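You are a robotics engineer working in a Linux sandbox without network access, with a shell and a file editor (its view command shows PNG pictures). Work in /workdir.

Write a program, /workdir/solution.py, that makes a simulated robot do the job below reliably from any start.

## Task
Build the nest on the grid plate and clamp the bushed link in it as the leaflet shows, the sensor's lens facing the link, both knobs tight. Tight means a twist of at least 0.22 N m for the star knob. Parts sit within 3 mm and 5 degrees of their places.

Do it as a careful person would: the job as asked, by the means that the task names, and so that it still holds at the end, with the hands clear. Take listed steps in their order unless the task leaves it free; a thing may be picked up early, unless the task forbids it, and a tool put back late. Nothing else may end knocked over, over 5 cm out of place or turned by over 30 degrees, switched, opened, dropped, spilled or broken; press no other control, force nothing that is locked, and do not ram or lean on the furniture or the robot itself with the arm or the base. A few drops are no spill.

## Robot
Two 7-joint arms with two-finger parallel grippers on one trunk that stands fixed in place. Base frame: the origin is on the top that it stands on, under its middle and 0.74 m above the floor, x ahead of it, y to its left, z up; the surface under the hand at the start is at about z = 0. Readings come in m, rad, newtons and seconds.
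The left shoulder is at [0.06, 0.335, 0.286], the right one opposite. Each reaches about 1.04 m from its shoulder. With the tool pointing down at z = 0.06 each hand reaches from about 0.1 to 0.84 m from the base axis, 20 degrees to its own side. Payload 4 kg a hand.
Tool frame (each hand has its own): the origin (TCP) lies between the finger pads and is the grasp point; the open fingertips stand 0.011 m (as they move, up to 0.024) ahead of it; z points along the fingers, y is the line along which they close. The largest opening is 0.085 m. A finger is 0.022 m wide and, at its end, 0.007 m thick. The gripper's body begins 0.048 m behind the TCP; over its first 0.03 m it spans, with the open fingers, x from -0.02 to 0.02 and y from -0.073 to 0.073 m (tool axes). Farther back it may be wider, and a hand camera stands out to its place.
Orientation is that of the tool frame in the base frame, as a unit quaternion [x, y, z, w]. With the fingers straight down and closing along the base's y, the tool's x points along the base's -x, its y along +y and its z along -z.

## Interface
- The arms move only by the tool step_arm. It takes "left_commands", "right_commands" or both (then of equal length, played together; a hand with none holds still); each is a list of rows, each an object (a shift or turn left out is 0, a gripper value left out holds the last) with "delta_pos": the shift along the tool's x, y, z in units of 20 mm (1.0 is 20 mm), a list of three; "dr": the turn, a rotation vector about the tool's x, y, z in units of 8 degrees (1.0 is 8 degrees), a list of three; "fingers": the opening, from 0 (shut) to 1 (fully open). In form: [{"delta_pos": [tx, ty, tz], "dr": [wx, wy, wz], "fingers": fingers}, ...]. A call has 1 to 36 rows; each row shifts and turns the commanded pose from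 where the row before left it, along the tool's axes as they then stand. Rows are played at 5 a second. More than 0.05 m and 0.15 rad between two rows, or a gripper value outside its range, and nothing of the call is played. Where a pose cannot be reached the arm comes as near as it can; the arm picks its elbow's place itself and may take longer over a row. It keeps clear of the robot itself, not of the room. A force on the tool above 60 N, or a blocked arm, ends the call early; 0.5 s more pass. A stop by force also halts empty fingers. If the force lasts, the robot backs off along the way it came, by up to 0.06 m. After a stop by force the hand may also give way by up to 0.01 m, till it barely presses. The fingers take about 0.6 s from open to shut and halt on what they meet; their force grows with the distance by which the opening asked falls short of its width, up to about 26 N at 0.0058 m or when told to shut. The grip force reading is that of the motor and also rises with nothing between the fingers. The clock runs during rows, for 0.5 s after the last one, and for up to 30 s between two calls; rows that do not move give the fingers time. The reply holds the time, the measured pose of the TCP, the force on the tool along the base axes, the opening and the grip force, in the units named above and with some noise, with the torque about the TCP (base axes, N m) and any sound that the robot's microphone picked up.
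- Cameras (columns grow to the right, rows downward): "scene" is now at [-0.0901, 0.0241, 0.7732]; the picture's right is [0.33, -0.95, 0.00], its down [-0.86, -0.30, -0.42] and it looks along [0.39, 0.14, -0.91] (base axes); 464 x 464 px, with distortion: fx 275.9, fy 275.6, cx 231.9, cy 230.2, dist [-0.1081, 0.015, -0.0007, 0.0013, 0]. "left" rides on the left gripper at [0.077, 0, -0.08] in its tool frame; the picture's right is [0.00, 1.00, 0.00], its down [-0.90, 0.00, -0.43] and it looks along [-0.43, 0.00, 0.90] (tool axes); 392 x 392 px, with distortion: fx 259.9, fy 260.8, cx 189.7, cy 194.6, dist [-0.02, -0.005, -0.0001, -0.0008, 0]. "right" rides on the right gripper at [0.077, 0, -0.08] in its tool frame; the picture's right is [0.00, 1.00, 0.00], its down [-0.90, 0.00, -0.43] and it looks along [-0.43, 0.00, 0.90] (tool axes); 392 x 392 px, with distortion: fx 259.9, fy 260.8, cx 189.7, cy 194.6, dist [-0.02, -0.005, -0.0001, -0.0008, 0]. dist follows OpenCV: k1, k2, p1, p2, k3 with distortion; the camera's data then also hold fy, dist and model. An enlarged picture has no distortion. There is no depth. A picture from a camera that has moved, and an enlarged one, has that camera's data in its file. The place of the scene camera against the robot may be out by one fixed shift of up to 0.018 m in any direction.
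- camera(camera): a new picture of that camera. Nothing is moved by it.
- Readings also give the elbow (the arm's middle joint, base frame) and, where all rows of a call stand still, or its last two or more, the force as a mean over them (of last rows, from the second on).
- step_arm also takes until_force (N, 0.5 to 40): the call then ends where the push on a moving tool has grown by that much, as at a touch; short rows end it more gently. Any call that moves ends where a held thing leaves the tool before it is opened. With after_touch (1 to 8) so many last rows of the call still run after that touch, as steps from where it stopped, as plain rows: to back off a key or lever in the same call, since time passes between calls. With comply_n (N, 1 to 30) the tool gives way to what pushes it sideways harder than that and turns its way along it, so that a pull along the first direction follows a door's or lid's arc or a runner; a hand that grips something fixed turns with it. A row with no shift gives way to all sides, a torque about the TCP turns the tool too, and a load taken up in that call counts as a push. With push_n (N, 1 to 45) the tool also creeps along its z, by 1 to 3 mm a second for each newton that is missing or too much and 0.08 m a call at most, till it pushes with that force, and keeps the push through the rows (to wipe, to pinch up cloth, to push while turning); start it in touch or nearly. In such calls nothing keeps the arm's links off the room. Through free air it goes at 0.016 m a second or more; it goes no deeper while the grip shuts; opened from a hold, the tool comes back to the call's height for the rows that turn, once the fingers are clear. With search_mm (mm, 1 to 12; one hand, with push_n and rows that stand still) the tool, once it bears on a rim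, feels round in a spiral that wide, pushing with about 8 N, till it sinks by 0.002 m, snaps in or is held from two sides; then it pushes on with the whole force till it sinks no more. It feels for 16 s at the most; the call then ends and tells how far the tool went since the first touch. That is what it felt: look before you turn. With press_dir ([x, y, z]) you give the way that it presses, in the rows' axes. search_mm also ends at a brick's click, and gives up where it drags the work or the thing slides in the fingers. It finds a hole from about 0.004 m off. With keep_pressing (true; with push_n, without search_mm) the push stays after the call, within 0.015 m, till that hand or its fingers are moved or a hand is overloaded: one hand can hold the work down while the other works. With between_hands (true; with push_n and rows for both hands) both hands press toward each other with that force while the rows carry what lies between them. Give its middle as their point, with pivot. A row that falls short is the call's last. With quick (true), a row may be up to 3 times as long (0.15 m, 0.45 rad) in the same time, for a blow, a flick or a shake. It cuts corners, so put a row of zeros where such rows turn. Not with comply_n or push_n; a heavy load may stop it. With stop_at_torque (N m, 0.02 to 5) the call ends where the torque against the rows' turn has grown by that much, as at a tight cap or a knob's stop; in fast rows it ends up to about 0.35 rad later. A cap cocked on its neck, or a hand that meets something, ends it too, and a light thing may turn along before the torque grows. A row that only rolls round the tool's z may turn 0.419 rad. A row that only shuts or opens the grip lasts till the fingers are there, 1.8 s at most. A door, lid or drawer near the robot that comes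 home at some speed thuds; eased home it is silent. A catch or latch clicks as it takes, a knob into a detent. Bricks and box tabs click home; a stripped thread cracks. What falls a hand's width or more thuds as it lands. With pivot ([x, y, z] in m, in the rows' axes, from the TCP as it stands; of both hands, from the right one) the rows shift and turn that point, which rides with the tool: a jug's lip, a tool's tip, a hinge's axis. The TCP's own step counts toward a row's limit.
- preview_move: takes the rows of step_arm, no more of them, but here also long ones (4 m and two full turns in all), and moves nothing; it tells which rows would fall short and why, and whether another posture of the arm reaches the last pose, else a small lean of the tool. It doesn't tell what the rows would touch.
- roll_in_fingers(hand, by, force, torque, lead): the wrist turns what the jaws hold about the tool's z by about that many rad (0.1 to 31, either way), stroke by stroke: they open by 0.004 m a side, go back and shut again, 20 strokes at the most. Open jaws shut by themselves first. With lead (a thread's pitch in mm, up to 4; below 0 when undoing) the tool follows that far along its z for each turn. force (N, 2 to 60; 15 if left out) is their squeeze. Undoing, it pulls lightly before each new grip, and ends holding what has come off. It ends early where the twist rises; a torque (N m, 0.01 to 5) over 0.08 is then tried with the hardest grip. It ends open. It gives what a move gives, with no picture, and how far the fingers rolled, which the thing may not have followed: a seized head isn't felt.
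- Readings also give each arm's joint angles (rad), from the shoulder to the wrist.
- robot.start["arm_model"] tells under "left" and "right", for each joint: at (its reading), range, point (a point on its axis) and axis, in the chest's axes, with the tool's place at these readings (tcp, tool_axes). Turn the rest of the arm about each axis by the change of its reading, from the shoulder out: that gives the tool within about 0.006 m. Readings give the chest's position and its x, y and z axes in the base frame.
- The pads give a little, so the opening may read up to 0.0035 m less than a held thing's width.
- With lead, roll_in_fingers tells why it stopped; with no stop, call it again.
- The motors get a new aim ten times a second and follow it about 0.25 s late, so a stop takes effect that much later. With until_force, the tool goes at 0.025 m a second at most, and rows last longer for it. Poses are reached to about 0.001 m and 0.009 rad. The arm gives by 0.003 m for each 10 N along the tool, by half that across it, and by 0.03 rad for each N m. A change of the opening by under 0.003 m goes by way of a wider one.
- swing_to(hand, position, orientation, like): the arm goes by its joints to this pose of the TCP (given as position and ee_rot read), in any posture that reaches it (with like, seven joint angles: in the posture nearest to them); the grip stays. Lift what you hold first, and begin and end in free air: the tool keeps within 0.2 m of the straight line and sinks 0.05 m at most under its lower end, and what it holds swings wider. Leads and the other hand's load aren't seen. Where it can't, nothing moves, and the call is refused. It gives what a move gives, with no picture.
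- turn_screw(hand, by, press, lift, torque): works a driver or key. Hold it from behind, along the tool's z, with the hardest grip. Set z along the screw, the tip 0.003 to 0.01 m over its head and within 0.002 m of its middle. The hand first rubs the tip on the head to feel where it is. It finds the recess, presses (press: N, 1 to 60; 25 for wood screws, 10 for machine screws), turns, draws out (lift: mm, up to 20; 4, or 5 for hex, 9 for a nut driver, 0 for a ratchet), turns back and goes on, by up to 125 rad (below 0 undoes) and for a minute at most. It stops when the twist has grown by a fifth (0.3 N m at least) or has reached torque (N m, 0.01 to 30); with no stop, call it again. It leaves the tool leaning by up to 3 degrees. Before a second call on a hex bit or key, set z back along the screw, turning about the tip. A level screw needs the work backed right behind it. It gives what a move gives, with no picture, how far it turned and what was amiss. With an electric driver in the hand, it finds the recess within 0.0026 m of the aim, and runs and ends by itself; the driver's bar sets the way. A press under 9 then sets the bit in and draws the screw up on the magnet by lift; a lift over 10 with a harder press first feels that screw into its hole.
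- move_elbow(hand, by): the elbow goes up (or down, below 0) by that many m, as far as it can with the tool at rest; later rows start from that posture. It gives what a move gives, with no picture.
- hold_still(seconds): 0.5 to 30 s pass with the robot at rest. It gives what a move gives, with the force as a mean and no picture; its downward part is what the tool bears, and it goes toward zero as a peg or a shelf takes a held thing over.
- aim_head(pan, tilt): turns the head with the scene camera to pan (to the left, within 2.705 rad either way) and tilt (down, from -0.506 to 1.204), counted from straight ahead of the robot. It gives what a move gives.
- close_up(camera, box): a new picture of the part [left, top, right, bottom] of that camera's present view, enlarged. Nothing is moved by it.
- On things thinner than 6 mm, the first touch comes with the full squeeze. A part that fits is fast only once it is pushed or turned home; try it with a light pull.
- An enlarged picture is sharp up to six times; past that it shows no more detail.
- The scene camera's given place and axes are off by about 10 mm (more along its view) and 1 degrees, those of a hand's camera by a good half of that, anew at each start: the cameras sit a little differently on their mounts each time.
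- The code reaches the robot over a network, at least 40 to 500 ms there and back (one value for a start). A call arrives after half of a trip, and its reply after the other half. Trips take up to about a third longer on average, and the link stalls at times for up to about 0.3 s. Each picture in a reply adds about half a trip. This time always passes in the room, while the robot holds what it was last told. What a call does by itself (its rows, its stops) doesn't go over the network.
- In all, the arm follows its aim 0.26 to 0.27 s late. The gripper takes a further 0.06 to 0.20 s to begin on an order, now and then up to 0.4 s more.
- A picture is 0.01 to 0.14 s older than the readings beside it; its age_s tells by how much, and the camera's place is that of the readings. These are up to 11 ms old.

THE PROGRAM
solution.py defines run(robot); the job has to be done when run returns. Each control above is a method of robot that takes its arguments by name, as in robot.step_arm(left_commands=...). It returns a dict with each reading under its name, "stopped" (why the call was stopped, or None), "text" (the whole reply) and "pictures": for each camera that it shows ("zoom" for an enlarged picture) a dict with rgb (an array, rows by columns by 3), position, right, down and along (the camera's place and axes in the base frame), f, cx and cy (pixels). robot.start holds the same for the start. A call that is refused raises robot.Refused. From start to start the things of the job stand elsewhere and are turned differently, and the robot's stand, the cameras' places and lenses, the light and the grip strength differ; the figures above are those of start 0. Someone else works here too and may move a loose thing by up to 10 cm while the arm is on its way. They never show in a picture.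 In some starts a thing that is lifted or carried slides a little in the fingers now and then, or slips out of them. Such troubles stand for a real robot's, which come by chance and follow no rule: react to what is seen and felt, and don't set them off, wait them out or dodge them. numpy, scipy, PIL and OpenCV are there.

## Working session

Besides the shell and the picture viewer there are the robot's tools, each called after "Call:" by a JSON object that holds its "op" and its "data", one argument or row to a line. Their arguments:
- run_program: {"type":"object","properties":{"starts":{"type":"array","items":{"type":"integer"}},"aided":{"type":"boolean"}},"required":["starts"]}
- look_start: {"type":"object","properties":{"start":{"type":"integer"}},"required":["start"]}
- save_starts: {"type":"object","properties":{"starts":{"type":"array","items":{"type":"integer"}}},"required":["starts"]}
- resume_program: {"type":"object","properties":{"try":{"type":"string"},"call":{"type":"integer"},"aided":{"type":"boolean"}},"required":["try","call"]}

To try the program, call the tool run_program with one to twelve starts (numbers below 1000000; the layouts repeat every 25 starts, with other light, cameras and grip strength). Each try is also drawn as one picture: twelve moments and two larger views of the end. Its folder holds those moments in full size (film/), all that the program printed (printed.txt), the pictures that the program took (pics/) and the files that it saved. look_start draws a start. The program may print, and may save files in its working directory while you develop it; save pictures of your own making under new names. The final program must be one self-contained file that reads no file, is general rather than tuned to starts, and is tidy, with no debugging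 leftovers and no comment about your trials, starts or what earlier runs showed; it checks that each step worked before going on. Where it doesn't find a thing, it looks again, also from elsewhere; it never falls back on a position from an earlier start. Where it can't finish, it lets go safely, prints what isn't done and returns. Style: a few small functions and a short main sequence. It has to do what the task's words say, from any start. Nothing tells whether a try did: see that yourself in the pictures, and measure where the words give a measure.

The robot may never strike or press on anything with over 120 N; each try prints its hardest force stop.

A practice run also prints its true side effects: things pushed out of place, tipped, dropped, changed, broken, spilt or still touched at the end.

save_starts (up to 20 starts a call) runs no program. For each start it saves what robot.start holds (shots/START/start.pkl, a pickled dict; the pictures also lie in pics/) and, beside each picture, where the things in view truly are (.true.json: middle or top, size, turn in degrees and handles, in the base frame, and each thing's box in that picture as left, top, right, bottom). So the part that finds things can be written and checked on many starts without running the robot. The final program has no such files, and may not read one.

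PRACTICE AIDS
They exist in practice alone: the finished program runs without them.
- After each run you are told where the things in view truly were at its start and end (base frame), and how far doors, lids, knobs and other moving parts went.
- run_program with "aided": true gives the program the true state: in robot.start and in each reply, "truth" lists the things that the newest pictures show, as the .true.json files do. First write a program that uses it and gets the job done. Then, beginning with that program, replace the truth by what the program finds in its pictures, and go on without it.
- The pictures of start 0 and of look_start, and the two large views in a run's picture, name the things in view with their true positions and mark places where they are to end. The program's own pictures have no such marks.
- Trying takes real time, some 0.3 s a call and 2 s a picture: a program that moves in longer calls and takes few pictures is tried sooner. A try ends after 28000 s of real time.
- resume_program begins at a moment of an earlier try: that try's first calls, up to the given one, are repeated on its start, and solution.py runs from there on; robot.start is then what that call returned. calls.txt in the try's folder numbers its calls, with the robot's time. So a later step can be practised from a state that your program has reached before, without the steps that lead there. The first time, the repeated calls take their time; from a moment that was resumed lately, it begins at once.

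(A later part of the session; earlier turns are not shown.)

```bash
cd /workdir; cat src/70_plan.py; grep -n "roll_in" runs/027_start*/debug.txt runs/024_start*/debug.txt | cut -c1-330; tail -50 runs/027_start20/calls.txt | cut -c1-200; ls runs/027_start20
```

```text
# ---------------------------------------------------------------- planning grips

ROUND = range(0, 360, 15)


def across(width, height, bites, yaws=(0,), cost=0.0, along=0):
    """Grips on a level line through a part (mm). Bites tell how far the tips reach past the line."""
    return [(turn("z", yaw) @ shift(along * MM, 0, height * MM), width * MM, bite * MM, cost + 1.2 * rank)
            for yaw in yaws for rank, bite in enumerate(bites)]


GRIPS = {
    "pad": across(23.8, 27, (9, 6, 3)) + across(23.8, 19, (4,), cost=3),
    "pin": across(23.8, 27, (9, 6, 3)) + across(23.8, 19, (4,), cost=3),
    "post": across(19.8, 42, (11, 6, 3)) + across(19.8, 30, (6, 3), cost=1.5),
    "sensor": across(22, 48, (11, 7, 4), (90, 270)) + across(22, 30, (6, 3), (90, 270), 2)
              + across(22, 48, (9, 4), (0, 180), 3) + across(22, 28, (6, 3), (0, 180), 4),
    "link": across(48, 27, (8, 5), (90, 270)) + across(48, 27, (8,), (45, 135, 225, 315), 1),
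    "bush": across(35.8, 31, (4, 2)) + across(28.2, 12, (6,), cost=4),
    "strap": across(24, 7, (4.5, 3), (90,))
             + across(24, 7, (4.5,), (90,), 3, 25) + across(24, 7, (4.5,), (90,), 3, -25),
    "washer": across(26, 4, (2.8, 2)),
    "knob": across(35, 15, (6, 3)) + across(35, 19, (2,), cost=2),
}
# The turns about its own axis that make no difference to gripping or seating a part.
SPINS = {kind: [0] if kind in ("sensor", "link") else [0, 180] if kind == "strap" else ROUND for kind in GRIPS}

Hold = namedtuple("Hold", "cost pose width opening")       # pose: the tool's in the part's frame
Goals = namedtuple("Goals", "poses costs seats")           # seats: how many of the first are the seat
Plan = namedtuple("Plan", "cost part arm hold goals")


@cache
def swept_balls(width, opening):
    """The gripper's bulk as it comes to a part and shuts on it."""
    return gripper_balls(opening) + (0, 0, tip_ahead(width) - tip_ahead(opening), 0)


def off_itself(kind, options):
    """Those of the holds, all of one width and opening, that keep the open fingers off the part."""
    balls = carried(swept_balls(options[0].width, options[0].opening), np.array([hold.pose for hold in options]))
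    least = min(1.5 * MM, 0.3 * (options[0].opening - options[0].width))
    return [hold for hold, gap in zip(options, clearance(balls, [Thing(kind, np.eye(4))])) if gap > least]


@cache
def holds(kind):
    """The proper ways to hold a part, best first."""
    found, tilts = [], [(tilt, DOWN @ turn("y", tilt)) for tilt in range(-180, 180, 10)]
    for line, width, bite, cost in GRIPS[kind]:
        for play, play_cost in ((10 * MM, 0), (5 * MM, 1.5)):
            options = [Hold(cost + play_cost + 1.5 * bool(aside) + abs(tilt) / 100,
                            line @ turned @ shift(aside, 0, bite - tip_ahead(width)), width, width + play)
                       for tilt, turned in tilts for aside in (0, 5 * MM, -5 * MM)]
            found += off_itself(kind, options)
    return sorted(found, key=lambda hold: hold.cost)


def makeshift_holds(part, chance):
    """Pinches from above, tried at random, for a part that lies where no proper hold has room."""
    found = []
    for _ in range(9000):
        tips = nudge([0, 0, 0, *chance.normal(0, 0.25, 2), 0]) @ turn("z", chance.uniform(0, 360)) @ DOWN
        tips[:3, 3] = part.middle + chance.normal(0, 0.2 * part.shape.radius, 3)
        tips = inverse(part.pose) @ tips
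        points = local(tips, part.shape.skin)
        points = points[(np.abs(points[:, 0]) < 11 * MM) & (points[:, 2] < 0)]
        firm = points[(np.abs(points[:, 0]) < 9 * MM) & (points[:, 2] < -2 * MM), 1]
        if len(firm) < 30 or np.ptp(points[:, 1]) > min(np.ptp(firm) + 1.5 * MM, 0.07):
            continue
        low, high = points[:, 1].min(), points[:, 1].max()
        skew = points[points[:, 1] < low + 2 * MM].mean(0) - points[points[:, 1] > high - 2 * MM].mean(0)
        width, play = round(high - low, 3), chance.choice([3, 5, 8]) * MM
        cost = (4 + 9 * MM / play + (np.hypot(*skew[::2]) / (0.2 * width)) ** 2 + (8 * MM / points[:, 2].min()) ** 2
                + (local(tips, part.shape.middle)[0] / 0.02) ** 2)
        if cost < 20:
            pose = tips @ shift(0, (low + high) / 2, -tip_ahead(width))
            found += off_itself(part.kind, [Hold(cost, pose, width, width + play)])
    return sorted(found, key=lambda hold: hold.cost)


def crowding(gaps, far=0.02):
    """The cost of passing close to things; without end where a gap is too small."""
    cost = lambda gap: (3 * MM / np.clip(gap, 1e-4, far)) ** 1.5
    return np.sum(np.where(gaps > 0.7 * MM, cost(gaps) - cost(far), np.inf), -1)


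def hand_costs(cell, part, hold, tools, limits):
    """The costs of coming to the tool poses from above, as far as the gripper alone goes."""
    things, balls = [thing for thing in cell.obstacles() if thing is not part], swept_balls(hold.width, hold.opening)
    slants = np.degrees(np.arccos(np.clip(-tools[:, 2, 2], -1, 1)))
    costs = np.where(slants < 72, (slants / 35) ** 2 + (tools[:, 2, 1] / 0.3) ** 2, np.inf)
    gaps = np.full((len(tools), len(things)), 0.02)
    for height in (0, 0.012, 0.03):
        good = np.flatnonzero(costs + crowding(gaps) < limits)
        if not len(good):
            break
        gaps[good] = np.minimum(gaps[good], clearance(carried(balls, shift(z=height) @ tools[good]), things, 0.02))
    return costs + crowding(gaps)


def arm_costs(arm, part, hold, tools, costs, limit):
    """Adds what the arm's posture costs, for the cheaper ones of the tool poses."""
    costs = costs + failure_costs(arm, tools)
    good = np.flatnonzero(costs < limit)
    good, result = good[np.argsort(costs[good])[:48]], np.full(len(tools), np.inf)
    if len(good):
        joints, reached = arm.linkage.solve(tools[good])
        easy = reached & (costs[good] + strain(joints) < limit)
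        good, joints = good[easy], joints[easy]
    if len(good):
        above, reached = arm.linkage.solve(shift(z=HOVER) @ tools[good], joints)
        balls = swept_balls(hold.width, hold.opening)
        gaps = arm.gaps(np.vstack([joints, above]), balls[balls[:, 3] > 24 * MM], part)
        extra = (crowding(gaps / 4, 0.01).reshape(2, -1).max(0) + np.maximum(strain(joints), strain(above))
                 + 0.1 * np.abs(joints - arm.joints).max(1))
        result[good] = np.where(reached, costs[good] + extra, np.inf)
    return result


def best_goal(arm, part, hold, goals, limit):
    """The cost and the index of the best goal for a part that is held so."""
    extras = goals.costs.copy()
    if part.kind == "knob" and (np.hypot(*place(hold.pose, 0.015 * UP)[:2]) > 2 * MM or lean(hold.pose) < 177):
        extras[:goals.seats] = np.inf       # the wrist can only turn a knob that lies on its axis
    tools = goals.poses @ hold.pose
    costs = arm_costs(arm, part, hold, tools, extras + hand_costs(arm.cell, part, hold, tools, limit - extras), limit)
    return costs.min(), costs.argmin()


def plan_transfer(cell, part, options, goals, limit):
    """The best of the holds with which the part can be taken and brought to one of the goals, or None."""
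    spins, best = np.array([turn("z", spin) for spin in SPINS[part.kind]]), None
    for hold in options:
        spare = limit - hold.cost - goals.costs.min() - 0.5
        if spare < 0:
            break
        tools = part.pose @ spins @ hold.pose
        hand = hand_costs(cell, part, hold, tools, spare)
        for arm in cell.arms if hand.min() < spare else ():
            starts = hold.cost + 0.3 * arm.parked + arm_costs(arm, part, hold, tools, hand, spare)
            if starts.min() + goals.costs.min() < limit:
                cost = starts.min() + best_goal(arm, part, hold, goals, limit - starts.min())[0]
                if cost < limit:
                    spun = hold._replace(pose=spins[starts.argmin()] @ hold.pose)
                    limit, best = cost, Plan(cost, part, arm, spun, goals)
    return best


def free_spots(cell, part):
    """A few open places on the bench: new ones, handy for the arms, near the part and the plate."""
    points = bench_points(cell, 0.025).reshape(-1, 3)
    x, y, _ = local(cell.plate.pose, points).T
    things = [thing for thing in cell.obstacles()[1:] if thing is not part]
    gaps = clearance(np.c_[points + 0.02 * UP, 0 * x][:, None], things, 0.25).min(1) - part.shape.radius
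    reaches = [np.linalg.norm(points[:, :2] - arm.linkage.points[0, :2], axis=1) for arm in cell.arms]
    costs = (0.6 * np.linalg.norm(points - part.middle, axis=1) + np.hypot(x, y)
             + 2 * np.min(np.abs(np.array(reaches) - 0.42), 0) + 10 * np.maximum(0.08 - gaps, 0))
    costs[(gaps < 0.012) | (points[:, 2] > 0) | (x < -0.28) | (x > 0.3) | (np.abs(y) > 0.5)] = np.inf
    for spot in [part.middle] + cell.stopovers:
        costs += 2 * (np.linalg.norm(points[:, :2] - spot[:2], axis=1) < 0.07)
    spots = []
    while len(spots) < 5 and np.isfinite(costs.min()):
        spots.append(points[costs.argmin()])
        costs[np.linalg.norm(points - spots[-1], axis=1) < 0.12] = np.inf
    return spots


def righting_costs(cell, poses):
    """How hard it is for the arms to take a part that lies so from above its top end."""
    bearings = np.degrees(np.arctan2(poses[:, 1, 2], poses[:, 0, 2]))
    ways = np.array([turn("z", bearing) @ turn("y", 45) @ DOWN for bearing in bearings])
    ways[:, :3, 3] = poses[:, :3, 3]
    costs = []
    for arm in cell.arms:
        for flip in (0, 180):
            joints, reached = arm.linkage.solve(ways @ turn("z", flip))
            balls = gripper_balls(0.03)
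            costs.append(np.where(reached, strain(joints), 15)
                         + crowding(arm.gaps(joints, balls[balls[:, 3] > 24 * MM], arm.load) / 4, 0.01))
    return np.minimum(np.min(costs, 0), 15)


def goals_for(cell, part, seat, detour_cost):
    """Where a part may be brought: to its seat, or else onto the bench, upright or lying handily."""
    seats = [seat @ turn("z", spin) for spin in (SPINS[part.kind] if seat is not None else ())]
    spots = [shift(*spot) for spot in free_spots(cell, part)]
    laid = lambda attitude: [spot @ resting(part.kind, turn("z", yaw) @ attitude) for spot in spots for yaw in ROUND]
    ranks = 0.5 * np.repeat(np.arange(len(spots)), len(ROUND))
    poses, costs = seats + laid(np.eye(4)), np.r_[np.zeros(len(seats)), detour_cost + ranks]
    if lean(part.pose) > 20 and spots:
        attitudes = [shift(*-part.pose[:3, 3]) @ part.pose]
        if lean(part.pose) > 120:
            attitudes = [turn("y", 90) @ turn("z", spin) for spin in range(0, 360, 90)]
        for attitude in attitudes:
            poses += laid(attitude)
            costs = np.r_[costs, 2 * detour_cost + ranks + righting_costs(cell, np.array(poses[-len(ranks):]))]
    return Goals(np.array(poses), costs, len(seats))


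def lying_on(cell, part):
    """The parts whose middles lie over a part."""
    return [other for other in cell.parts
            if other.middle[2] > part.middle[2] and part.hides(other.middle[None], part.middle - 10 * UP)[0]]


def next_plan(cell, kind, seat, attempt):
    """What to take next so as to fill the seat: a part for it, or one that is in the way."""
    loose = [part for part in cell.parts if part.kind in GRIPS and not part.placed]
    loose.sort(key=lambda part: not part.upright)
    in_nest = [part for part in loose if np.abs(local(cell.plate.pose, part.middle)[:2] / (0.105, 0.13)).max() < 1]
    wanted = ([part for part in in_nest if not any(other in in_nest for other in lying_on(cell, part))]
              or [part for part in loose if part.kind == kind])
    near = [part for part in loose if part not in wanted
            and any(np.linalg.norm(part.middle - other.middle) < part.shape.radius + 0.08 for other in wanted)]
    best = None
    for parts, proper, limit in ((wanted, True, 50), (wanted, False, 70), (near, True, 40)):
        for part in parts:
            goals = goals_for(cell, part, seat if part.kind == kind and proper else None, 12 + 4 * attempt)
            options = holds(part.kind) if proper else makeshift_holds(part, cell.chance)
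            if len(goals.poses):
                best = plan_transfer(cell, part, options, goals, best.cost if best else limit + 10 * attempt) or best
        if best:
            return best
    raise Trouble(f"no way to take a {kind} was found")
runs/027_start20/debug.txt:550:  988   809 118       #386 roll_in_fingers {'by': 20, 'force': 20, 'torque': 0.35, 'lead': 1.25} [354.9 249.9 126.9] F [1.7, -0.4, 0.0] open 54.0 None
runs/027_start20/debug.txt:551: 1069   869 118       #387 roll_in_fingers {'by': 20, 'force': 20, 'torque': 0.35, 'lead': 1.25} [355.  250.6 125.6] F [0.2, -0.6, -0.3] open 54.0 None
runs/027_start20/debug.txt:552: 1177   933 118       #388 roll_in_fingers {'by': 20, 'force': 20, 'torque': 0.35, 'lead': 1.25} [355.2 250.1 123.3] F [0.4, -0.2, 0.4] open 53.3 the twist at the wrist rose to the torque asked for
runs/027_start20/debug.txt:594: 1323  1034 125       #413 roll_in_fingers {'by': 20, 'force': 20, 'torque': 0.35, 'lead': 1.25} [355.2 150.1 126.7] F [0.1, -0.3, 0.5] open 51.5 None
runs/027_start20/debug.txt:595: 1406  1096 125       #414 roll_in_fingers {'by': 20, 'force': 20, 'torque': 0.35, 'lead': 1.25} [355.5 149.5 125.3] F [0.3, 0.4, -0.2] open 50.2 None
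runs/027_start20/debug.txt:596: 1499  1153 125       #415 roll_in_fingers {'by': 20, 'force': 20, 'torque': 0.35, 'lead': 1.25} [355.3 150.  124.3] F [-0.2, 0.9, 1.0] open 50.8 the twist at the wrist rose to the torque asked for
runs/027_start44/debug.txt:555: 1076   838 140       #405 roll_in_fingers {'by': 20, 'force': 20, 'torque': 0.35, 'lead': 1.25} [355.1 250.9 126.9] F [0.3, 0.1, 1.2] open 53.9 None
runs/027_start44/debug.txt:556: 1157   898 140       #406 roll_in_fingers {'by': 20, 'force': 20, 'torque': 0.35, 'lead': 1.25} [354.6 250.3 125.1] F [-0.1, -0.1, -0.1] open 53.9 None
runs/027_start44/debug.txt:557: 1247   953 140       #407 roll_in_fingers {'by': 20, 'force': 20, 'torque': 0.35, 'lead': 1.25} [354.9 250.3 123.4] F [-0.5, -1.1, -0.6] open 53.1 the twist at the wrist rose to the torque asked for
runs/027_start44/debug.txt:605: 1398  1068 148       #438 roll_in_fingers {'by': 20, 'force': 20, 'torque': 0.35, 'lead': 1.25} [354.5 149.9 129.1] F [0.0, 0.5, 0.0] open 54.1 None
runs/027_start44/debug.txt:606: 1471  1129 148       #439 roll_in_fingers {'by': 20, 'force': 20, 'torque': 0.35, 'lead': 1.25} [354.7 149.9 127.3] F [-0.2, -0.6, -0.3] open 54.1 None
runs/027_start44/debug.txt:607: 1575  1198 148       #440 roll_in_fingers {'by': 20, 'force': 20, 'torque': 0.35, 'lead': 1.25} [354.  150.5 125.8] F [-0.1, 0.2, 0.5] open 53.9 the twist at the wrist rose to the torque asked for
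runs/027_start5/debug.txt:556: 1045   826 120       #394 roll_in_fingers {'by': 20, 'force': 20, 'torque': 0.35, 'lead': 1.25} [305.  200.  127.8] F [-0.7, -0.4, 0.2] open 50.7 None
runs/027_start5/debug.txt:557: 1133   886 120       #395 roll_in_fingers {'by': 20, 'force': 20, 'torque': 0.35, 'lead': 1.25} [304.6 200.4 125.5] F [-0.3, -0.8, -0.1] open 50.7 None
runs/027_start5/debug.txt:558: 1231   941 120       #396 roll_in_fingers {'by': 20, 'force': 20, 'torque': 0.35, 'lead': 1.25} [305.9 200.  124.3] F [-0.5, 0.1, 0.6] open 50.7 the twist at the wrist rose to the torque asked for
runs/027_start5/debug.txt:680: 1615  1209 150       #494 roll_in_fingers {'by': 20, 'force': 20, 'torque': 0.35, 'lead': 1.25} [305.5 100.7 127.7] F [-0.1, -0.8, 0.5] open 50.7 None
runs/027_start5/debug.txt:681: 1690  1269 150       #495 roll_in_fingers {'by': 20, 'force': 20, 'torque': 0.35, 'lead': 1.25} [305.1  99.9 125.5] F [-0.7, 1.0, 0.0] open 50.7 None
runs/027_start5/debug.txt:682: 1787  1325 150       #496 roll_in_fingers {'by': 20, 'force': 20, 'torque': 0.35, 'lead': 1.25} [304.9 100.  124.8] F [-0.4, -0.5, 0.0] open 50.7 the twist at the wrist rose to the torque asked for
runs/024_start40/debug.txt:578: 1210   936 134       #414 roll_in_fingers {'by': 20, 'force': 20, 'torque': 0.35, 'lead': 1.25} [304.6 199.9 129.1] F [0.4, 0.5, 0.3] open 51.5 None
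runs/024_start40/debug.txt:579: 1279   996 134       #415 roll_in_fingers {'by': 20, 'force': 20, 'torque': 0.35, 'lead': 1.25} [305.1 201.1 127.2] F [0.5, -0.2, 0.3] open 50.6 None
runs/024_start40/debug.txt:580: 1348  1051 134       #416 roll_in_fingers {'by': 20, 'force': 20, 'torque': 0.35, 'lead': 1.25} [305.1 200.1 126. ] F [0.2, -0.1, -0.9] open 50.6 the twist at the wrist rose to the torque asked for
runs/024_start40/debug.txt:630: 1466  1173 141       #449 roll_in_fingers {'by': 20, 'force': 20, 'torque': 0.35, 'lead': 1.25} [304.4  99.6 127.7] F [0.0, -0.2, -0.2] open 53.8 None
runs/024_start40/debug.txt:631: 1517  1233 141       #450 roll_in_fingers {'by': 20, 'force': 20, 'torque': 0.35, 'lead': 1.25} [305.2  99.9 126.4] F [0.6, 0.2, 0.5] open 53.8 None
runs/024_start40/debug.txt:632: 1588  1300 141       #451 roll_in_fingers {'by': 20, 'force': 20, 'torque': 0.35, 'lead': 1.25} [305.2  99.8 124.7] F [-0.1, 0.7, 0.5] open 53.8 the twist at the wrist rose to the torque asked for
runs/024_start41/debug.txt:725: 1665  1257 175       #537 roll_in_fingers {'by': 20, 'force': 20, 'torque': 0.35, 'lead': 1.25} [304.8 300.3 127.8] F [0.8, -0.9, -0.8] open 50.7 None
runs/024_start41/debug.txt:726: 1715  1317 175       #538 roll_in_fingers {'by': 20, 'force': 20, 'torque': 0.35, 'lead': 1.25} [305.1 300.3 126.1] F [0.0, 0.3, 0.1] open 50.7 None
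runs/024_start41/debug.txt:727: 1799  1387 175       #539 roll_in_fingers {'by': 20, 'force': 20, 'torque': 0.35, 'lead': 1.25} [305.3 299.9 124.4] F [-0.1, 0.0, 0.1] open 50.7 the twist at the wrist rose to the torque asked for
runs/024_start41/debug.txt:773: 1917  1512 182       #571 roll_in_fingers {'by': 20, 'force': 20, 'torque': 0.35, 'lead': 1.25} [304.7 199.7 126.1] F [0.6, -0.1, -0.7] open 51.6 None
runs/024_start41/debug.txt:774: 1970  1573 182       #572 roll_in_fingers {'by': 20, 'force': 20, 'torque': 0.35, 'lead': 1.25} [304.8 199.8 124.2] F [-0.1, 0.6, -0.4] open 50.6 None
runs/024_start41/debug.txt:775: 2032  1627 182       #573 roll_in_fingers {'by': 20, 'force': 20, 'torque': 0.35, 'lead': 1.25} [305.3 199.9 123.2] F [-0.2, -0.4, 0.7] open 50.6 the twist at the wrist rose to the torque asked for
runs/024_start42/debug.txt:596: 1326   989 161       #440 roll_in_fingers {'by': 20, 'force': 20, 'torque': 0.35, 'lead': 1.25} [355.  299.8 127.9] F [-0.6, 0.5, 0.1] open 54.1 None
runs/024_start42/debug.txt:597: 1382  1049 161       #441 roll_in_fingers {'by': 20, 'force': 20, 'torque': 0.35, 'lead': 1.25} [354.8 300.  125.2] F [-1.1, 0.4, 0.2] open 54.1 None
runs/024_start42/debug.txt:598: 1463  1115 161       #442 roll_in_fingers {'by': 20, 'force': 20, 'torque': 0.35, 'lead': 1.25} [354.7 299.7 124.1] F [-0.2, 0.4, -0.3] open 54.1 the twist at the wrist rose to the torque asked for
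runs/024_start42/debug.txt:723: 1779  1403 193       #543 roll_in_fingers {'by': 20, 'force': 20, 'torque': 0.35, 'lead': 1.25} [355.3 200.4 129.3] F [-0.4, 0.9, -0.1] open 53.9 None
runs/024_start42/debug.txt:724: 1834  1464 193       #544 roll_in_fingers {'by': 20, 'force': 20, 'torque': 0.35, 'lead': 1.25} [354.  199.6 127.8] F [-0.5, -0.1, 0.1] open 53.9 None
runs/024_start42/debug.txt:725: 1901  1530 193       #545 roll_in_fingers {'by': 20, 'force': 20, 'torque': 0.35, 'lead': 1.25} [354.6 199.9 126.5] F [-0.7, -0.3, 0.4] open 53.3 the twist at the wrist rose to the torque asked for
runs/024_start43/debug.txt:578: 1190   960 122       #408 roll_in_fingers {'by': 20, 'force': 20, 'torque': 0.35, 'lead': 1.25} [305.1 200.1 126.6] F [-0.2, -0.4, -0.7] open 50.7 None
runs/024_start43/debug.txt:579: 1258  1021 122       #409 roll_in_fingers {'by': 20, 'force': 20, 'torque': 0.35, 'lead': 1.25} [304.7 199.7 124.6] F [-0.8, -0.3, 0.8] open 50.7 None
runs/024_start43/debug.txt:580: 1337  1077 122       #410 roll_in_fingers {'by': 20, 'force': 20, 'torque': 0.35, 'lead': 1.25} [304.7 199.9 124.4] F [0.5, 0.5, -0.6] open 50.7 the twist at the wrist rose to the torque asked for
runs/024_start43/debug.txt:624: 1464  1196 129       #439 roll_in_fingers {'by': 20, 'force': 20, 'torque': 0.35, 'lead': 1.25} [304.9 100.1 128.5] F [0.3, 0.4, -0.2] open 50.7 None
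runs/024_start43/debug.txt:625: 1524  1256 129       #440 roll_in_fingers {'by': 20, 'force': 20, 'torque': 0.35, 'lead': 1.25} [305.4 100.3 126.3] F [0.8, 0.0, -0.4] open 50.7 None
runs/024_start43/debug.txt:626: 1588  1311 129       #441 roll_in_fingers {'by': 20, 'force': 20, 'torque': 0.35, 'lead': 1.25} [304.8 100.1 125.4] F [0.4, 0.2, 0.8] open 50.7 the twist at the wrist rose to the torque asked for
runs/024_start44/debug.txt:578: 1162   869 137       #405 roll_in_fingers {'by': 20, 'force': 20, 'torque': 0.35, 'lead': 1.25} [354.9 250.2 126.7] F [0.1, -0.1, 0.2] open 50.4 None
runs/024_start44/debug.txt:579: 1231   931 137       #406 roll_in_fingers {'by': 20, 'force': 20, 'torque': 0.35, 'lead': 1.25} [354.7 250.1 124.1] F [-0.2, 0.1, 0.4] open 50.4 None
runs/024_start44/debug.txt:580: 1310   987 137       #407 roll_in_fingers {'by': 20, 'force': 20, 'torque': 0.35, 'lead': 1.25} [354.9 250.2 122.6] F [0.3, -0.8, -0.1] open 50.4 the twist at the wrist rose to the torque asked for
runs/024_start44/debug.txt:628: 1426  1103 145       #437 roll_in_fingers {'by': 20, 'force': 20, 'torque': 0.35, 'lead': 1.25} [354.8 150.3 128.5] F [-0.7, -0.6, 0.3] open 54.1 None
runs/024_start44/debug.txt:629: 1485  1163 145       #438 roll_in_fingers {'by': 20, 'force': 20, 'torque': 0.35, 'lead': 1.25} [355.3 150.7 127.1] F [0.1, -0.1, 0.9] open 54.1 None
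runs/024_start44/debug.txt:630: 1557  1231 145       #439 roll_in_fingers {'by': 20, 'force': 20, 'torque': 0.35, 'lead': 1.25} [355.2 150.  124.9] F [0.7, 0.0, -0.5] open 53.7 the twist at the wrist rose to the torque asked for
runs/024_start45/debug.txt:576: 1105   887 121       #395 roll_in_fingers {'by': 20, 'force': 20, 'torque': 0.35, 'lead': 1.25} [354.8 250.3 126. ] F [0.2, -0.8, 0.3] open 54.2 None
runs/024_start45/debug.txt:577: 1171   947 121       #396 roll_in_fingers {'by': 20, 'force': 20, 'torque': 0.35, 'lead': 1.25} [355.6 250.6 124.4] F [0.4, -0.5, 0.0] open 54.2 None
runs/024_start45/debug.txt:578: 1242  1004 121       #397 roll_in_fingers {'by': 20, 'force': 20, 'torque': 0.35, 'lead': 1.25} [354.8 249.8 123.1] F [0.6, -0.2, -0.9] open 53.9 the twist at the wrist rose to the torque asked for
runs/024_start45/debug.txt:620: 1361  1108 128       #423 roll_in_fingers {'by': 20, 'force': 20, 'torque': 0.35, 'lead': 1.25} [355.  149.5 127.8] F [-0.4, 0.2, 0.3] open 51.5 None
runs/024_start45/debug.txt:621: 1425  1169 128       #424 roll_in_fingers {'by': 20, 'force': 20, 'torque': 0.35, 'lead': 1.25} [355.1 150.1 125.8] F [0.5, -0.2, 0.5] open 50.6 None
runs/024_start45/debug.txt:622: 1508  1236 128       #425 roll_in_fingers {'by': 20, 'force': 20, 'torque': 0.35, 'lead': 1.25} [354.6 149.4 124.3] F [-0.3, -0.8, -1.5] open 50.6 the twist at the wrist rose to the torque asked for
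461 1219.7 s close_up
462 1221.4 s swing_to
463 1221.6 s camera
464 1222.2 s close_up
465 1224.2 s step_arm
466 1226.7 s step_arm
467 1228.3 s step_arm
468 1230.4 s step_arm
469 1232.1 s step_arm
470 1232.3 s camera
471 1234.2 s step_arm
472 1235.9 s step_arm
473 1236.0 s camera
474 1237.9 s step_arm
475 1239.6 s step_arm
476 1239.9 s camera
477 1241.7 s step_arm
478 1243.4 s step_arm
479 1243.6 s camera
480 1245.5 s step_arm
481 1247.2 s step_arm
482 1247.4 s camera
483 1249.2 s step_arm
484 1251.0 s step_arm
485 1251.2 s camera
486 1253.0 s step_arm
487 1254.5 s step_arm
488 1256.2 s step_arm
489 1256.4 s camera
490 1258.2 s step_arm
491 1259.9 s step_arm
492 1260.1 s camera
493 1261.9 s step_arm
494 1263.6 s step_arm
495 1263.8 s camera
496 1265.6 s step_arm
497 1267.3 s step_arm
498 1267.5 s camera
499 1269.3 s step_arm
500 1271.0 s step_arm
501 1271.2 s camera
502 1273.1 s step_arm
503 1274.8 s step_arm
504 1275.0 s camera
505 1277.0 s step_arm
506 1278.5 s step_arm
507 1279.6 s step_arm
508 1281.7 s step_arm
509 1285.2 s swing_to
510 1288.6 s swing_to
calls.txt
debug.txt
film.png
printed.txt
solution.py
```

```bash
cd /workdir; sed -n 530,556p runs/027_start20/debug.txt | cut -c1-220; sed -n 383,392p runs/027_start20/calls.txt
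cat > dev/k1.py <<'EOF'
import numpy as np
from scipy.spatial.transform import Rotation as R
class K:
    def __init__(s,robot):
        s.r=robot; s.d=dict(robot.start)
        s.h=min(('left','right'),key=lambda h:s.d[h+'_position'][2]); s.xy=np.array(s.d[s.h+'_position'][:2])
    def call(s,n,**a):
        r=getattr(s.r,n)(**a); s.d.update(r); s.last=r
        for w in ('crack','sound','click'):
            if w in r['text']: print('TEXT',[l for l in r['text'].split('\n') if w in l])
        return r
    def g(s,n): return s.d[s.h+'_'+n]
    def yaw(s):
        t=s.call('camera',camera=s.h)['truth']
        k=[(x['yaw'],x['centre'][2]) for x in t if 'knob' in x['name'] and np.linalg.norm(np.array(x['centre'][:2])-s.xy)<.012]
        st=[x['yaw'] for x in t if 'strap' in x['name'] and np.linalg.norm(np.array(x['centre'][:2])-s.xy)<.012]
        return k,st
    def tool(s): m=R.from_quat(s.g('ee_rot')).as_matrix(); return round(float(np.degrees(np.arctan2(m[1,0],m[0,0]))),1)
    def rows(s,rows,**o): return s.call('step_arm',**{s.h+'_commands':rows},**o)['stopped']
    def fingers(s,mm): return s.rows([{'fingers':mm/85}])
    def turn(s,deg,step,rests=0,**o):
        n=max(1,int(round(abs(deg)/step))); return s.rows([{'dr':[0,0,deg/n/8]}]*n+[{'dr':[0,0,0]}]*rests,**o)
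    def state(s,tag=''): print(tag,'t %.1f'%s.d['t'],'tool',s.tool(),'knob',s.yaw(),'open %.1f'%(s.g('opening')*1000),'ff',s.g('finger_force'),'Tz',s.g('torque')[2],'F',s.g('force'),'j7',s.g('joint angles')[6],flush=True)
    def series(s,secs=(.5,.5,.5,.5,1,1,2,2,4,4,8)):
        out=[s.g('torque')[2]]
        for x in secs: s.call('hold_still',seconds=x); out.append(s.g('torque')[2])
        print('   series',out)
    def roll(s,torque,by=20,force=20):
        r=s.call('roll_in_fingers',hand=s.h,by=by,force=force,torque=torque,lead=1.25)
        print('roll',torque,r['stopped'],{k:v for k,v in r.items() if 'roll' in k or 'turn' in k}); s.state('  ')
        return r
EOF
cat > dev/k2.py <<'EOF'
def run(robot):
    k=K(robot); k.state('start')
    r=k.roll(0.35); print(r['text'][:1500]); print(list(r))
    for tq in (0.35,0.35,0.45,0.45,0.6,0.6,0.8,1.2):
        k.roll(tq,by=3)
    k.fingers(0); k.state('shut')
    for _ in range(6):
        k.turn(10,2); k.series(); k.state('turned')
EOF
cat dev/k1.py dev/k2.py > solution.py
```

```text
  884   724 116       #375 step_arm {} [ 465.2 -126.9   62.4] F [0.4, 0.3, -0.6] open 45.2 None
  886   727 116       #376 step_arm {'until_force': 5} [ 465.1 -127.6   31.6] F [0.8, -0.1, -0.8] open 45.2 None
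  887   728 116       #377 step_arm {} [ 465.  -128.    32.3] F [0.2, 0.4, -0.4] open 35.9 None
  890   731 116 > see_grip left
  891   731 117     inhand 0.84 [-0.  -0.1  0. ] [-0.5  0.4  1. ]
  891   731 117     inhand 0.85 [ 0.1  0.  -0.1] [-0.9  0.7  0.9]
  891   731 117 < see_grip False
  891   731 117 > bring left 
  900   737 117   travel left [0.355 0.25  0.158] off 0.4 dt 6.4 
  900   737 117 > see_grip left
  901   737 118     inhand 0.87 [ 0.1 -0.1 -0.1] [-0.3  0.5  0.8]
  901   737 118     inhand 0.89 [ 0.5 -0.1 -0.5] [-0.4  1.   0.8]
  901   737 118 < see_grip False
  901   737 118 < bring [, True]
  901   737 118 > press_home left 
  904   740 118       #384 step_arm {} [354.1 249.2 136.1] F [-0.2, -0.6, -0.3] open 35.9 None
  907   742 118       #385 step_arm {'until_force': 6} [354.8 249.9 129.9] F [0.2, 0.3, 0.3] open 35.9 stopped in row 7 (left hand): the force on the tool changed by as much as was asked; the commanded pose now lies on t
  907   742 118 < press_home True
  907   742 118 > settle  left 
  907   742 118 > tighten left 
  988   809 118       #386 roll_in_fingers {'by': 20, 'force': 20, 'torque': 0.35, 'lead': 1.25} [354.9 249.9 126.9] F [1.7, -0.4, 0.0] open 54.0 None
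 1069   869 118       #387 roll_in_fingers {'by': 20, 'force': 20, 'torque': 0.35, 'lead': 1.25} [355.  250.6 125.6] F [0.2, -0.6, -0.3] open 54.0 None
 1177   933 118       #388 roll_in_fingers {'by': 20, 'force': 20, 'torque': 0.35, 'lead': 1.25} [355.2 250.1 123.3] F [0.4, -0.2, 0.4] open 53.3 the twist at the wrist rose to the torque asked for
 1179   934 118       #389 step_arm {} [355.1 250.  123.3] F [0.6, 0.3, 0.1] open 53.3 None
 1182   936 118       #390 step_arm {} [355.3 249.7 174.1] F [0.0, 0.5, -0.1] open 53.3 None
 1182   936 118 < tighten True
 1183   936 119 > misfit  knob[355.  249.9 102. ] l0 h135  []
383 737.5 s close_up
384 739.5 s step_arm
385 741.5 s step_arm
386 808.7 s roll_in_fingers
387 868.9 s roll_in_fingers
388 932.6 s roll_in_fingers
389 933.6 s step_arm
390 935.8 s step_arm
391 935.9 s close_up
392 938.9 s swing_to
```

Call:
{"op": "resume_program", "data": {
  "try": "027_start20",
  "call": 387,
  "aided": true
}}

```text
start 20: the program ran to its end; ended at 1264 s after 99 calls; force stops 0; side effects: star knob is still touched; picture: runs/029_start20/film.png
truly, at the start (base frame, m): rest pad middle [0.478, 0.336, 0.019], turned 130.0 degrees; rest pad middle [0.153, 0.312, 0.019], turned 10.0 degrees; rest pad middle [0.502, 0.467, 0.019], turned 146.0 degrees; locating pin middle [0.517, 0.555, 0.03], turned -131.0 degrees; locating pin middle [0.177, 0.255, 0.03], turned 153.0 degrees; heel post middle [0.52, 0.602, 0.027], turned 54.0 degrees; heel post middle [0.471, 0.243, 0.027], turned 103.0 degrees; alloy link middle [0.181, -0.161, 0.017], turned -22.0 degrees; clamp strap middle [0.403, -0.088, 0.006], turned -4.0 degrees; thick washer middle [0.43, 0.579, 0.011], turned -64.0 degrees; clamp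 strap middle [0.548, -0.146, 0.006], turned -172.0 degrees; thick washer middle [0.457, 0.525, 0.011], turned -64.0 degrees; star knob middle [0.476, 0.006, 0.011], turned -172.0 degrees; star knob middle [0.466, -0.127, 0.011], turned 175.0 degrees; washer stand middle [0.443, 0.552, 0.006], turned -64.0 degrees; blue parts board middle [0.325, 0.495, 0.011], turned -90.0 degrees
truly, at the end (base frame, m): rest pad middle [0.305, 0.25, 0.037], turned 55.0 degrees; rest pad middle [0.255, 0.2, 0.037], turned -20.0 degrees; rest pad middle [0.305, 0.15, 0.037], turned 56.0 degrees; part sensor middle [0.355, 0.3, 0.048], turned -90.0 degrees; locating pin middle [0.305, 0.1, 0.048], turned 79.0 degrees; locating pin middle [0.305, 0.3, 0.048], turned -28.0 degrees; heel post middle [0.405, 0.15, 0.045], turned -9.0 degrees; heel post middle [0.405, 0.25, 0.045], turned 88.0 degrees; alloy link middle [0.285, 0.201, 0.073], turned -90.0 degrees; orange bush middle [0.306, 0.201, 0.081], turned 84.0 degrees; clamp strap middle [0.354, 0.25, 0.078], turned -90.0 degrees; thick washer middle [0.355, 0.15, 0.087], turned -78.0 degrees; clamp strap middle [0.356, 0.149, 0.078], turned -86.0 degrees; thick washer middle [0.355, 0.25, 0.087], turned -139.0 degrees; star knob middle [0.476, 0.006, 0.011], turned -172.0 degrees; star knob middle [0.355, 0.25, 0.101], turned 141.0 degrees
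017}
   t 962.6 tool 175.0 knob ([(152.0, 0.101)], [-90.0]) open 50.5 ff 0.0 Tz 0.03 F [-0.3, 0.1, 0.2] j7 2.025
roll 0.45 the twist at the wrist rose to the torque asked for {'fingers rolled': 0.017}
   t 975.1 tool 174.0 knob ([(151.0, 0.101)], [-90.0]) open 50.5 ff 0.1 Tz 0.0 F [-0.4, 0.2, -0.2] j7 2.039
roll 0.45 the twist at the wrist rose to the torque asked for {'fingers rolled': 0.017}
   t 987.4 tool 171.7 knob ([(148.0, 0.101)], [-90.0]) open 50.9 ff 0.0 Tz 0.01 F [-0.6, 0.0, 0.4] j7 2.073
roll 0.6 the twist at the wrist rose to the torque asked for {'fingers rolled': 0.017}
   t 999.9 tool 166.9 knob ([(145.0, 0.101)], [-90.0]) open 50.9 ff 0.1 Tz -0.01 F [0.6, 0.6, -0.2] j7 2.138
roll 0.6 the twist at the wrist rose to the torque asked for {'fingers rolled': 0.017}
   t 1012.2 tool 165.7 knob ([(143.0, 0.101)], [-90.0]) open 50.9 ff 0.1 Tz -0.04 F [-0.6, 0.2, 0.4] j7 2.155
roll 0.8 None {'fingers rolled': 3.002}
   t 1032.6 tool 114.5 knob ([(142.0, 0.101)], [-90.0]) open 50.5 ff 0.0 Tz -0.01 F [1.0, -0.3, 0.3] j7 2.925
roll 1.2 None {'fingers rolled': 3.002}
   t 1059.8 tool 123.3 knob ([(140.0, 0.101)], [-90.0]) open 51.4 ff 0.0 Tz 0.01 F [0.0, 0.7, 0.1] j7 2.808
shut t 1061.4 tool 123.2 knob ([(140.0, 0.101)], [-90.0]) open 34.2 ff 28.4 Tz 0.07 F [0.6, -0.2, 0.6] j7 2.81
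   series [0.64, 0.65, 0.35, 0.59, 0.46, 0.29, 0.25, 0.29, 0.49, 0.05, 0.52, 0.02]
turned t 1094.9 tool 113.9 knob ([(138.0, 0.101)], [-90.0]) open 33.8 ff 29.1 Tz 0.02 F [-2.6, 0.0, 0.7] j7 2.93
   series [0.5, 0.36, 0.08, 0.46, 0.03, 0.42, 0.3, 0.13, 0.11, 0.23, 0.34, 0.32]
turned t 1128.5 tool 103.6 knob ([(138.0, 0.101)], [-90.0]) open 35.3 ff 29.3 Tz 0.32 F [-0.2, 1.7, 0.1] j7 2.997
   series [0.35, -0.06, 0.22, 0.12, 0.08, 0.02, 0.07, 0.03, 0.34, 0.02, 0.24, 0.26]
turned t 1162.1 tool 93.4 knob ([(138.0, 0.101)], [-90.0]) open 36.2 ff 29.0 Tz 0.26 F [0.0, 1.2, 0.6] j7 3.058
   series [0.2, 0.03, -0.14, 0.15, -0.09, -0.27, -0.1, -0.22, 0.14, -0.23, -0.05, 0.02]
turned t 1195.9 tool 83.4 knob ([(139.0, 0.101)], [-90.0]) open 35.7 ff 28.8 Tz 0.02 F [3.4, 1.4, 0.7] j7 3.054
   series [-0.08, -0.04, -0.11, -0.15, -0.09, -0.15, -0.13, -0.16, -0.09, -0.04, -0.05, -0.12]
turned t 1229.5 tool 76.2 knob ([(141.0, 0.101)], [-90.0]) open 34.1 ff 28.7 Tz -0.12 F [6.2, 2.5, 1.3] j7 3.07
   series [0.03, 0.04, -0.14, 0.14, -0.02, -0.02, 0.14, 0.05, -0.08, 0.07, 0.1, 0.08]
turned t 1263.4 tool 74.4 knob ([(141.0, 0.101)], [-90.0]) open 33.9 ff 29.4 Tz 0.08 F [25.4, 5.9, 0.8] j7 3.074
```

```bash
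cd /workdir; head -40 runs/029_start20/printed.txt | cut -c1-600
```

```text
start t 874.7 tool 99.7 knob ([(-35.0, 0.103)], [-90.0]) open 53.9 ff 0.0 Tz 0.05 F [0.0, 0.6, -1.1] j7 3.065
roll 0.35 the twist at the wrist rose to the torque asked for {'fingers rolled': 8.29}
   t 937.9 tool 179.7 knob ([(160.0, 0.101)], [-90.0]) open 53.9 ff 0.1 Tz -0.02 F [-0.4, -0.3, -0.4] j7 1.965
t: 937.9
left_position: [0.3555, 0.2503, 0.1223]
left_ee_rot: [0.003, 1.0, -0.005, 0.003]
left_force: [-0.4, -0.3, -0.4]
left_mean force: [0.25, 0.13, -0.03]
left_torque: [0.0, 0.0, -0.02]
left_opening: 0.0539
left_finger_force: 0.1
left_joint angles: [-0.625, 0.668, -1.276, 2.206, 0.848, 0.902, 1.965]
left_elbow: [0.265, 0.4892, 0.6178]
right_position: [0.1139, -0.6275, 0.2232]
right_ee_rot: [0.766, -0.643, -0.004, -0.001]
right_force: [-0.5, 0.9, -0.5]
right_mean force: [-0.06, -0.24, 0.03]
right_torque: [0.01, 0.0, 0.03]
right_opening: 0.0345
right_finger_force: 0.0
right_joint angles: [-1.4, 0.099, -0.007, 2.049, 0.005, 1.002, -0.009]
right_elbow: [0.0631, -0.372, 0.7056]
chest position: [0.0001, -0.0, 0.2857]
chest axes: [[1.0, 0.0, 0.0], [0.0, 1.0, 0.0], [0.0, 0.0, 1.0]]
head pan, tilt: [0.393, 1.094]
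fingers rolled: 8.29
strokes: 6
stopped: the twist at the wrist rose to the torque asked for
['stopped', 'text', 't', 'left_position', 'left_ee_rot', 'left_force', 'left_mean force', 'left_torque', 'left_opening', 'left_finger_force', 'left_joint angles', 'left_elbow', 'right_position', 'right_ee_rot', 'right_force', 'right_mean force', 'right_torque', 'right_opening', 'right_finger_force', 'right_joint angles', 'right_elbow', 'chest position', 'chest axes', 'head pan, tilt', 'fingers rolled', 'strokes', 'truth', 'pictures']
roll 0.35 the twist at the wrist rose to the torque asked for {'fingers rolled': 0.017}
   t 950.3 tool 177.1 knob ([(154.0, 0.101)], [-90.0]) open 50.5 ff 0.1 Tz 0.02 F [-0.3, -0.1, -0.7] j7 1.997
roll 0.35 the twist at the wrist rose to the torque asked for {'fingers rolled': 0.017}
   t 962.6 tool 175.0 knob ([(152.0, 0.101)], [-90.0]) open 50.5 ff 0.0 Tz 0.03 F [-0.3, 0.1, 0.2] j7 2.025
roll 0.45 the twist at the wrist rose to the torque asked for {'fingers rolled': 0.017}
   t 975.1 tool 174.0 knob ([(151.0, 0.101)], [-90.0]) open 50.5 ff 0.1 Tz 0.0 F [-0.4, 0.2, -0.2] j7 2.039
roll 0.45 the twist at the wrist rose to the torque asked for {'fingers rolled': 0.017}
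   t 987.4 tool 171.7 knob ([(148.0, 0.101)], [-90.0]) open 50.9 ff 0.0 Tz 0.01 F [-0.6, 0.0, 0.4] j7 2.073
roll 0.6 the twist at the wrist rose to the torque asked for {'fingers rolled': 0.017}
   t 999.9 tool 166.9 knob ([(145.0, 0.101)], [-90.0]) open 50.9 ff 0.1 Tz -0.01 F [0.6, 0.6, -0.2] j7 2.138
roll 0.6 the twist at the wrist rose to the torque asked for {'fingers rolled': 0.017}
```

```bash
cd /workdir; cat > dev/k2.py <<'EOF'
def run(robot):
    k=K(robot); k.state('start')
    r=k.roll(0.35)
    k.turn(-100,20,2); k.state('back')
    k.fingers(0); k.state('shut')
    for _ in range(14):
        T=[];O=[]
        for _ in range(10):
            k.turn(1,1); T.append(k.g('torque')[2]); O.append(round(k.g('opening')*1000,1))
        print('%.2f'%np.mean(T),T,O[::3],k.yaw()[0],k.g('force'))
    k.fingers(50); k.state('open')
EOF
cat dev/k1.py dev/k2.py > solution.py
python3 - <<'EOF'
import pickle,glob,numpy as np
for f in sorted(glob.glob('/workdir/runs/02[0-4]*/log.pkl'))[:20]:
    try: d=pickle.load(open(f,'rb'))
    except Exception as e: print(f,e); continue
    v={}
    for e in d['log']:
        for s in e['grips']: v.setdefault(s,[]).append(e['rd'][s+'_finger_force'])
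    print(f.split('/')[-2],{s:round(float(np.median(x)),1) for s,x in v.items()})
EOF
ls runs/*/log.pkl | wc -l
```

```text
7
```

Call:
{"op": "resume_program", "data": {
  "try": "027_start20",
  "call": 387,
  "aided": true
}}

```text
start 20: the program ran to its end; ended at 1079 s after 163 calls; force stops 0; side effects: none; picture: runs/030_start20/film.png
truly, at the start (base frame, m): rest pad middle [0.478, 0.336, 0.019], turned 130.0 degrees; rest pad middle [0.153, 0.312, 0.019], turned 10.0 degrees; rest pad middle [0.502, 0.467, 0.019], turned 146.0 degrees; locating pin middle [0.517, 0.555, 0.03], turned -131.0 degrees; locating pin middle [0.177, 0.255, 0.03], turned 153.0 degrees; heel post middle [0.52, 0.602, 0.027], turned 54.0 degrees; heel post middle [0.471, 0.243, 0.027], turned 103.0 degrees; alloy link middle [0.181, -0.161, 0.017], turned -22.0 degrees; clamp strap middle [0.403, -0.088, 0.006], turned -4.0 degrees; thick washer middle [0.43, 0.579, 0.011], turned -64.0 degrees; clamp strap middle [0.548, -0.146, 0.006], turned -172.0 degrees; thick washer middle [0.457, 0.525, 0.011], turned -64.0 degrees; star knob middle [0.476, 0.006, 0.011], turned -172.0 degrees; star knob middle [0.466, -0.127, 0.011], turned 175.0 degrees; washer stand middle [0.443, 0.552, 0.006], turned -64.0 degrees; blue parts board middle [0.325, 0.495, 0.011], turned -90.0 degrees
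truly, at the end (base frame, m): rest pad middle [0.255, 0.2, 0.037], turned -20.0 degrees; part sensor middle [0.355, 0.3, 0.048], turned -90.0 degrees; locating pin middle [0.305, 0.3, 0.048], turned -28.0 degrees; heel post middle [0.405, 0.15, 0.045], turned -9.0 degrees; heel post middle [0.405, 0.25, 0.045], turned 88.0 degrees; alloy link middle [0.285, 0.2, 0.073], turned -90.0 degrees; orange bush middle [0.306, 0.2, 0.081], turned 84.0 degrees; clamp strap middle [0.354, 0.249, 0.078], turned -90.0 degrees; thick washer middle [0.354, 0.15, 0.087], turned -78.0 degrees; clamp strap middle [0.356, 0.149, 0.078], turned -86.0 degrees; thick washer middle [0.355, 0.25, 0.087], turned -139.0 degrees; star knob middle [0.476, 0.006, 0.011], turned -172.0 degrees; star knob middle [0.355, 0.25, 0.101], turned 138.0 degrees; leaflet middle [0.614, 0.2, 0.133], turned -90.0 degrees; blue parts board middle [0.325, 0.495, 0.011], turned -90.0 degrees; washer stand middle [0.443, 0.552, 0.006], turned -64.0 degrees
start t 874.7 tool 99.7 knob ([(-35.0, 0.103)], [-90.0]) open 53.9 ff 0.0 Tz 0.05 F [0.0, 0.6, -1.1] j7 3.065
roll 0.35 the twist at the wrist rose to the torque asked for {'fingers rolled': 8.29}
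   t 937.8 tool -177.5 knob ([(162.0, 0.101)], [-90.0]) open 53.8 ff 0.2 Tz -0.02 F [-0.4, -0.3, -0.4] j7 1.936
back t 940.2 tool -77.5 knob ([(162.0, 0.101)], [-90.0]) open 53.8 ff 0.1 Tz 0.01 F [-0.1, -0.7, 0.9] j7 1.091
shut t 942.4 tool -77.7 knob ([(162.0, 0.101)], [-90.0]) open 35.0 ff 29.1 Tz 0.0 F [-0.7, 0.0, 1.3] j7 1.091
0.14 [0.1, 0.07, 0.05, 0.0, -0.02, -0.02, 0.08, 0.22, 0.44, 0.47] [35.0, 34.0, 33.5, 33.5] [(161.0, 0.101)] [1.4, 2.0, -0.2]
0.61 [0.51, 0.63, 0.62, 0.7, 0.55, 0.68, 0.53, 0.58, 0.63, 0.67] [33.8, 33.8, 33.8, 34.1] [(155.0, 0.101)] [2.7, 0.5, 0.2]
0.59 [0.67, 0.61, 0.59, 0.62, 0.58, 0.57, 0.6, 0.55, 0.54, 0.58] [34.3, 34.8, 34.8, 35.3] [(152.0, 0.101)] [0.5, -0.4, -0.5]
0.49 [0.59, 0.53, 0.54, 0.47, 0.51, 0.51, 0.48, 0.46, 0.37, 0.41] [35.3, 35.5, 36.2, 36.2] [(149.0, 0.101)] [0.0, -0.3, 0.0]
0.34 [0.38, 0.42, 0.38, 0.35, 0.36, 0.35, 0.3, 0.25, 0.32, 0.26] [36.2, 36.2, 36.2, 36.2] [(148.0, 0.101)] [1.6, 0.0, -0.3]
0.16 [0.24, 0.19, 0.24, 0.21, 0.2, 0.08, 0.17, 0.15, 0.05, 0.1] [35.6, 35.6, 35.3, 34.8] [(148.0, 0.101)] [3.0, -0.9, -0.4]
0.23 [0.05, -0.03, -0.06, -0.02, 0.14, 0.23, 0.34, 0.54, 0.5, 0.56] [34.5, 34.0, 33.4, 33.6] [(148.0, 0.101)] [0.4, -2.3, 0.9]
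0.59 [0.56, 0.68, 0.7, 0.66, 0.66, 0.52, 0.52, 0.49, 0.63, 0.52] [34.2, 34.2, 34.1, 35.0] [(145.0, 0.101)] [0.5, -0.1, -0.9]
0.50 [0.53, 0.48, 0.54, 0.54, 0.47, 0.46, 0.52, 0.49, 0.45, 0.5] [35.1, 35.6, 35.6, 35.9] [(143.0, 0.101)] [0.2, -0.3, 0.7]
0.34 [0.39, 0.35, 0.37, 0.26, 0.38, 0.35, 0.33, 0.35, 0.32, 0.3] [35.9, 35.9, 35.9, 35.9] [(142.0, 0.101)] [1.1, -0.2, -0.1]
0.18 [0.17, 0.26, 0.28, 0.25, 0.2, 0.16, 0.08, 0.15, 0.11, 0.09] [35.9, 35.6, 35.5, 35.2] [(142.0, 0.101)] [0.8, -1.6, 2.1]
0.16 [0.09, 0.0, 0.03, -0.05, -0.04, 0.07, 0.13, 0.39, 0.48, 0.54] [35.2, 33.9, 33.8, 33.6] [(142.0, 0.101)] [-0.6, -1.8, -0.1]
0.62 [0.68, 0.68, 0.59, 0.56, 0.62, 0.61, 0.65, 0.67, 0.61, 0.49] [33.6, 34.0, 34.2, 35.0] [(139.0, 0.101)] [2.0, 1.3, -0.3]
0.49 [0.53, 0.4, 0.52, 0.54, 0.56, 0.47, 0.48, 0.47, 0.49, 0.41] [35.0, 35.6, 35.6, 36.0] [(138.0, 0.101)] [0.1, 3.3, 0.1]
open t 1079.1 tool 142.3 knob ([(138.0, 0.101)], [-90.0]) open 49.8 ff 0.1 Tz -0.02 F [-0.4, -0.1, 0.2] j7 2.831
```

```bash
cd /workdir; cut -c1-400 runs/027_start20/printed.txt
python3 - <<'EOF'
import pickle,glob,numpy as np
for f in sorted(glob.glob('/workdir/runs/*/log.pkl')):
    try: d=pickle.load(open(f,'rb'))
    except Exception as e: print(f,e); continue
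    v={}
    try:
      for e in d['log']:
        for s in e.get('grips',{}): v.setdefault(s,[]).append(e['rd'][s+'_finger_force'])
    except Exception as e: pass
    print(f.split('/')[-2],{s:round(float(np.median(x)),1) for s,x in v.items()})
d=pickle.load(open(glob.glob('/workdir/shots/*/start.pkl')[0],'rb'))
for s in ('left','right'):
    m=d['arm_model'][s]; print(s,np.dot(m['axis'][6],m['tool_axes'][2]),m['range'][6])
EOF
cat > dev/k2.py <<'EOF'
def run(robot):
    k=K(robot); k.state('start')
    r=k.roll(0.35)
    k.turn(-45,8,2); k.state('back')
    k.fingers(0); k.state('shut')
    T=[0]*5
    while len(T)<45 and np.mean(T[-6:])<0.55:
        k.turn(2,2); T.append(k.g('torque')[2])
    print(T); k.state('snug'); k.series((.5,)*8)
    k.fingers(54); k.state('open')
    for _ in range(6):
        k.call('hold_still',seconds=30); k.state('wait')
    k.fingers(0); k.state('shut')
    for _ in range(10):
        k.turn(1,1,2); k.series((.5,)*5); print(k.yaw())
    k.fingers(54)
EOF
cat dev/k1.py dev/k2.py > solution.py
```

```text
1165 The nest is built and both knobs are tight.
t 1164.7 real 1512 calls 420
knob y 0.25 0:0.00[(172.0, 0.101)] 1:0.09 2:0.24[(171.0, 0.101)] 3:0.18 4:0.24[(169.0, 0.101)] 5:0.27 6:0.18[(168.0, 0.101)] 7:0.28[(168.0, 0.101)]
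knob y 0.25 0:0.00[(168.0, 0.101)] -1:-0.10 -2:-0.09[(168.0, 0.101)] -3:-0.07 -4:0.01[(168.0, 0.101)] -5:-0.40[(168.0, 0.101)]
the knob needs another grip
knob y 0.15 0:0.03[(-177.0, 0.101)] 1:0.20 2:0.25[(-177.0, 0.101)] 3:0.15 4:0.17[(-178.0, 0.101)] 5:0.20 6:0.15[(-179.0, 0.101)] 7:0.17 8:0.12[(-179.0, 0.101)] 9:0.18 10:0.07[(-179.0, 0.101)] 11:0.16
knob y 0.15 0:-0.11[(-169.0, 0.101)] -1:-0.09 -2:-0.13[(-166.0, 0.101)] -3:-0.07 -4:-0.09[(-164.0, 0.101)] -5:-0.08 -6:-0.14[(-163.0, 0.101)] -7:-0.09 -8:-0.13[(-161.0, 0.101)] -9:-0.10 -10:-0.14[(-158.0, 0.101)] -11:-0.09
004_start0 {}
005_start0 {}
006_start13 {}
006_start7 {}
006_start8 {}
007_start2 {'right': 22.0, 'left': 21.9}
009_start13 {}
left 1.00000001 [-3.05433, 3.05433]
right -1.00000221 [-3.05433, 3.05433]
```

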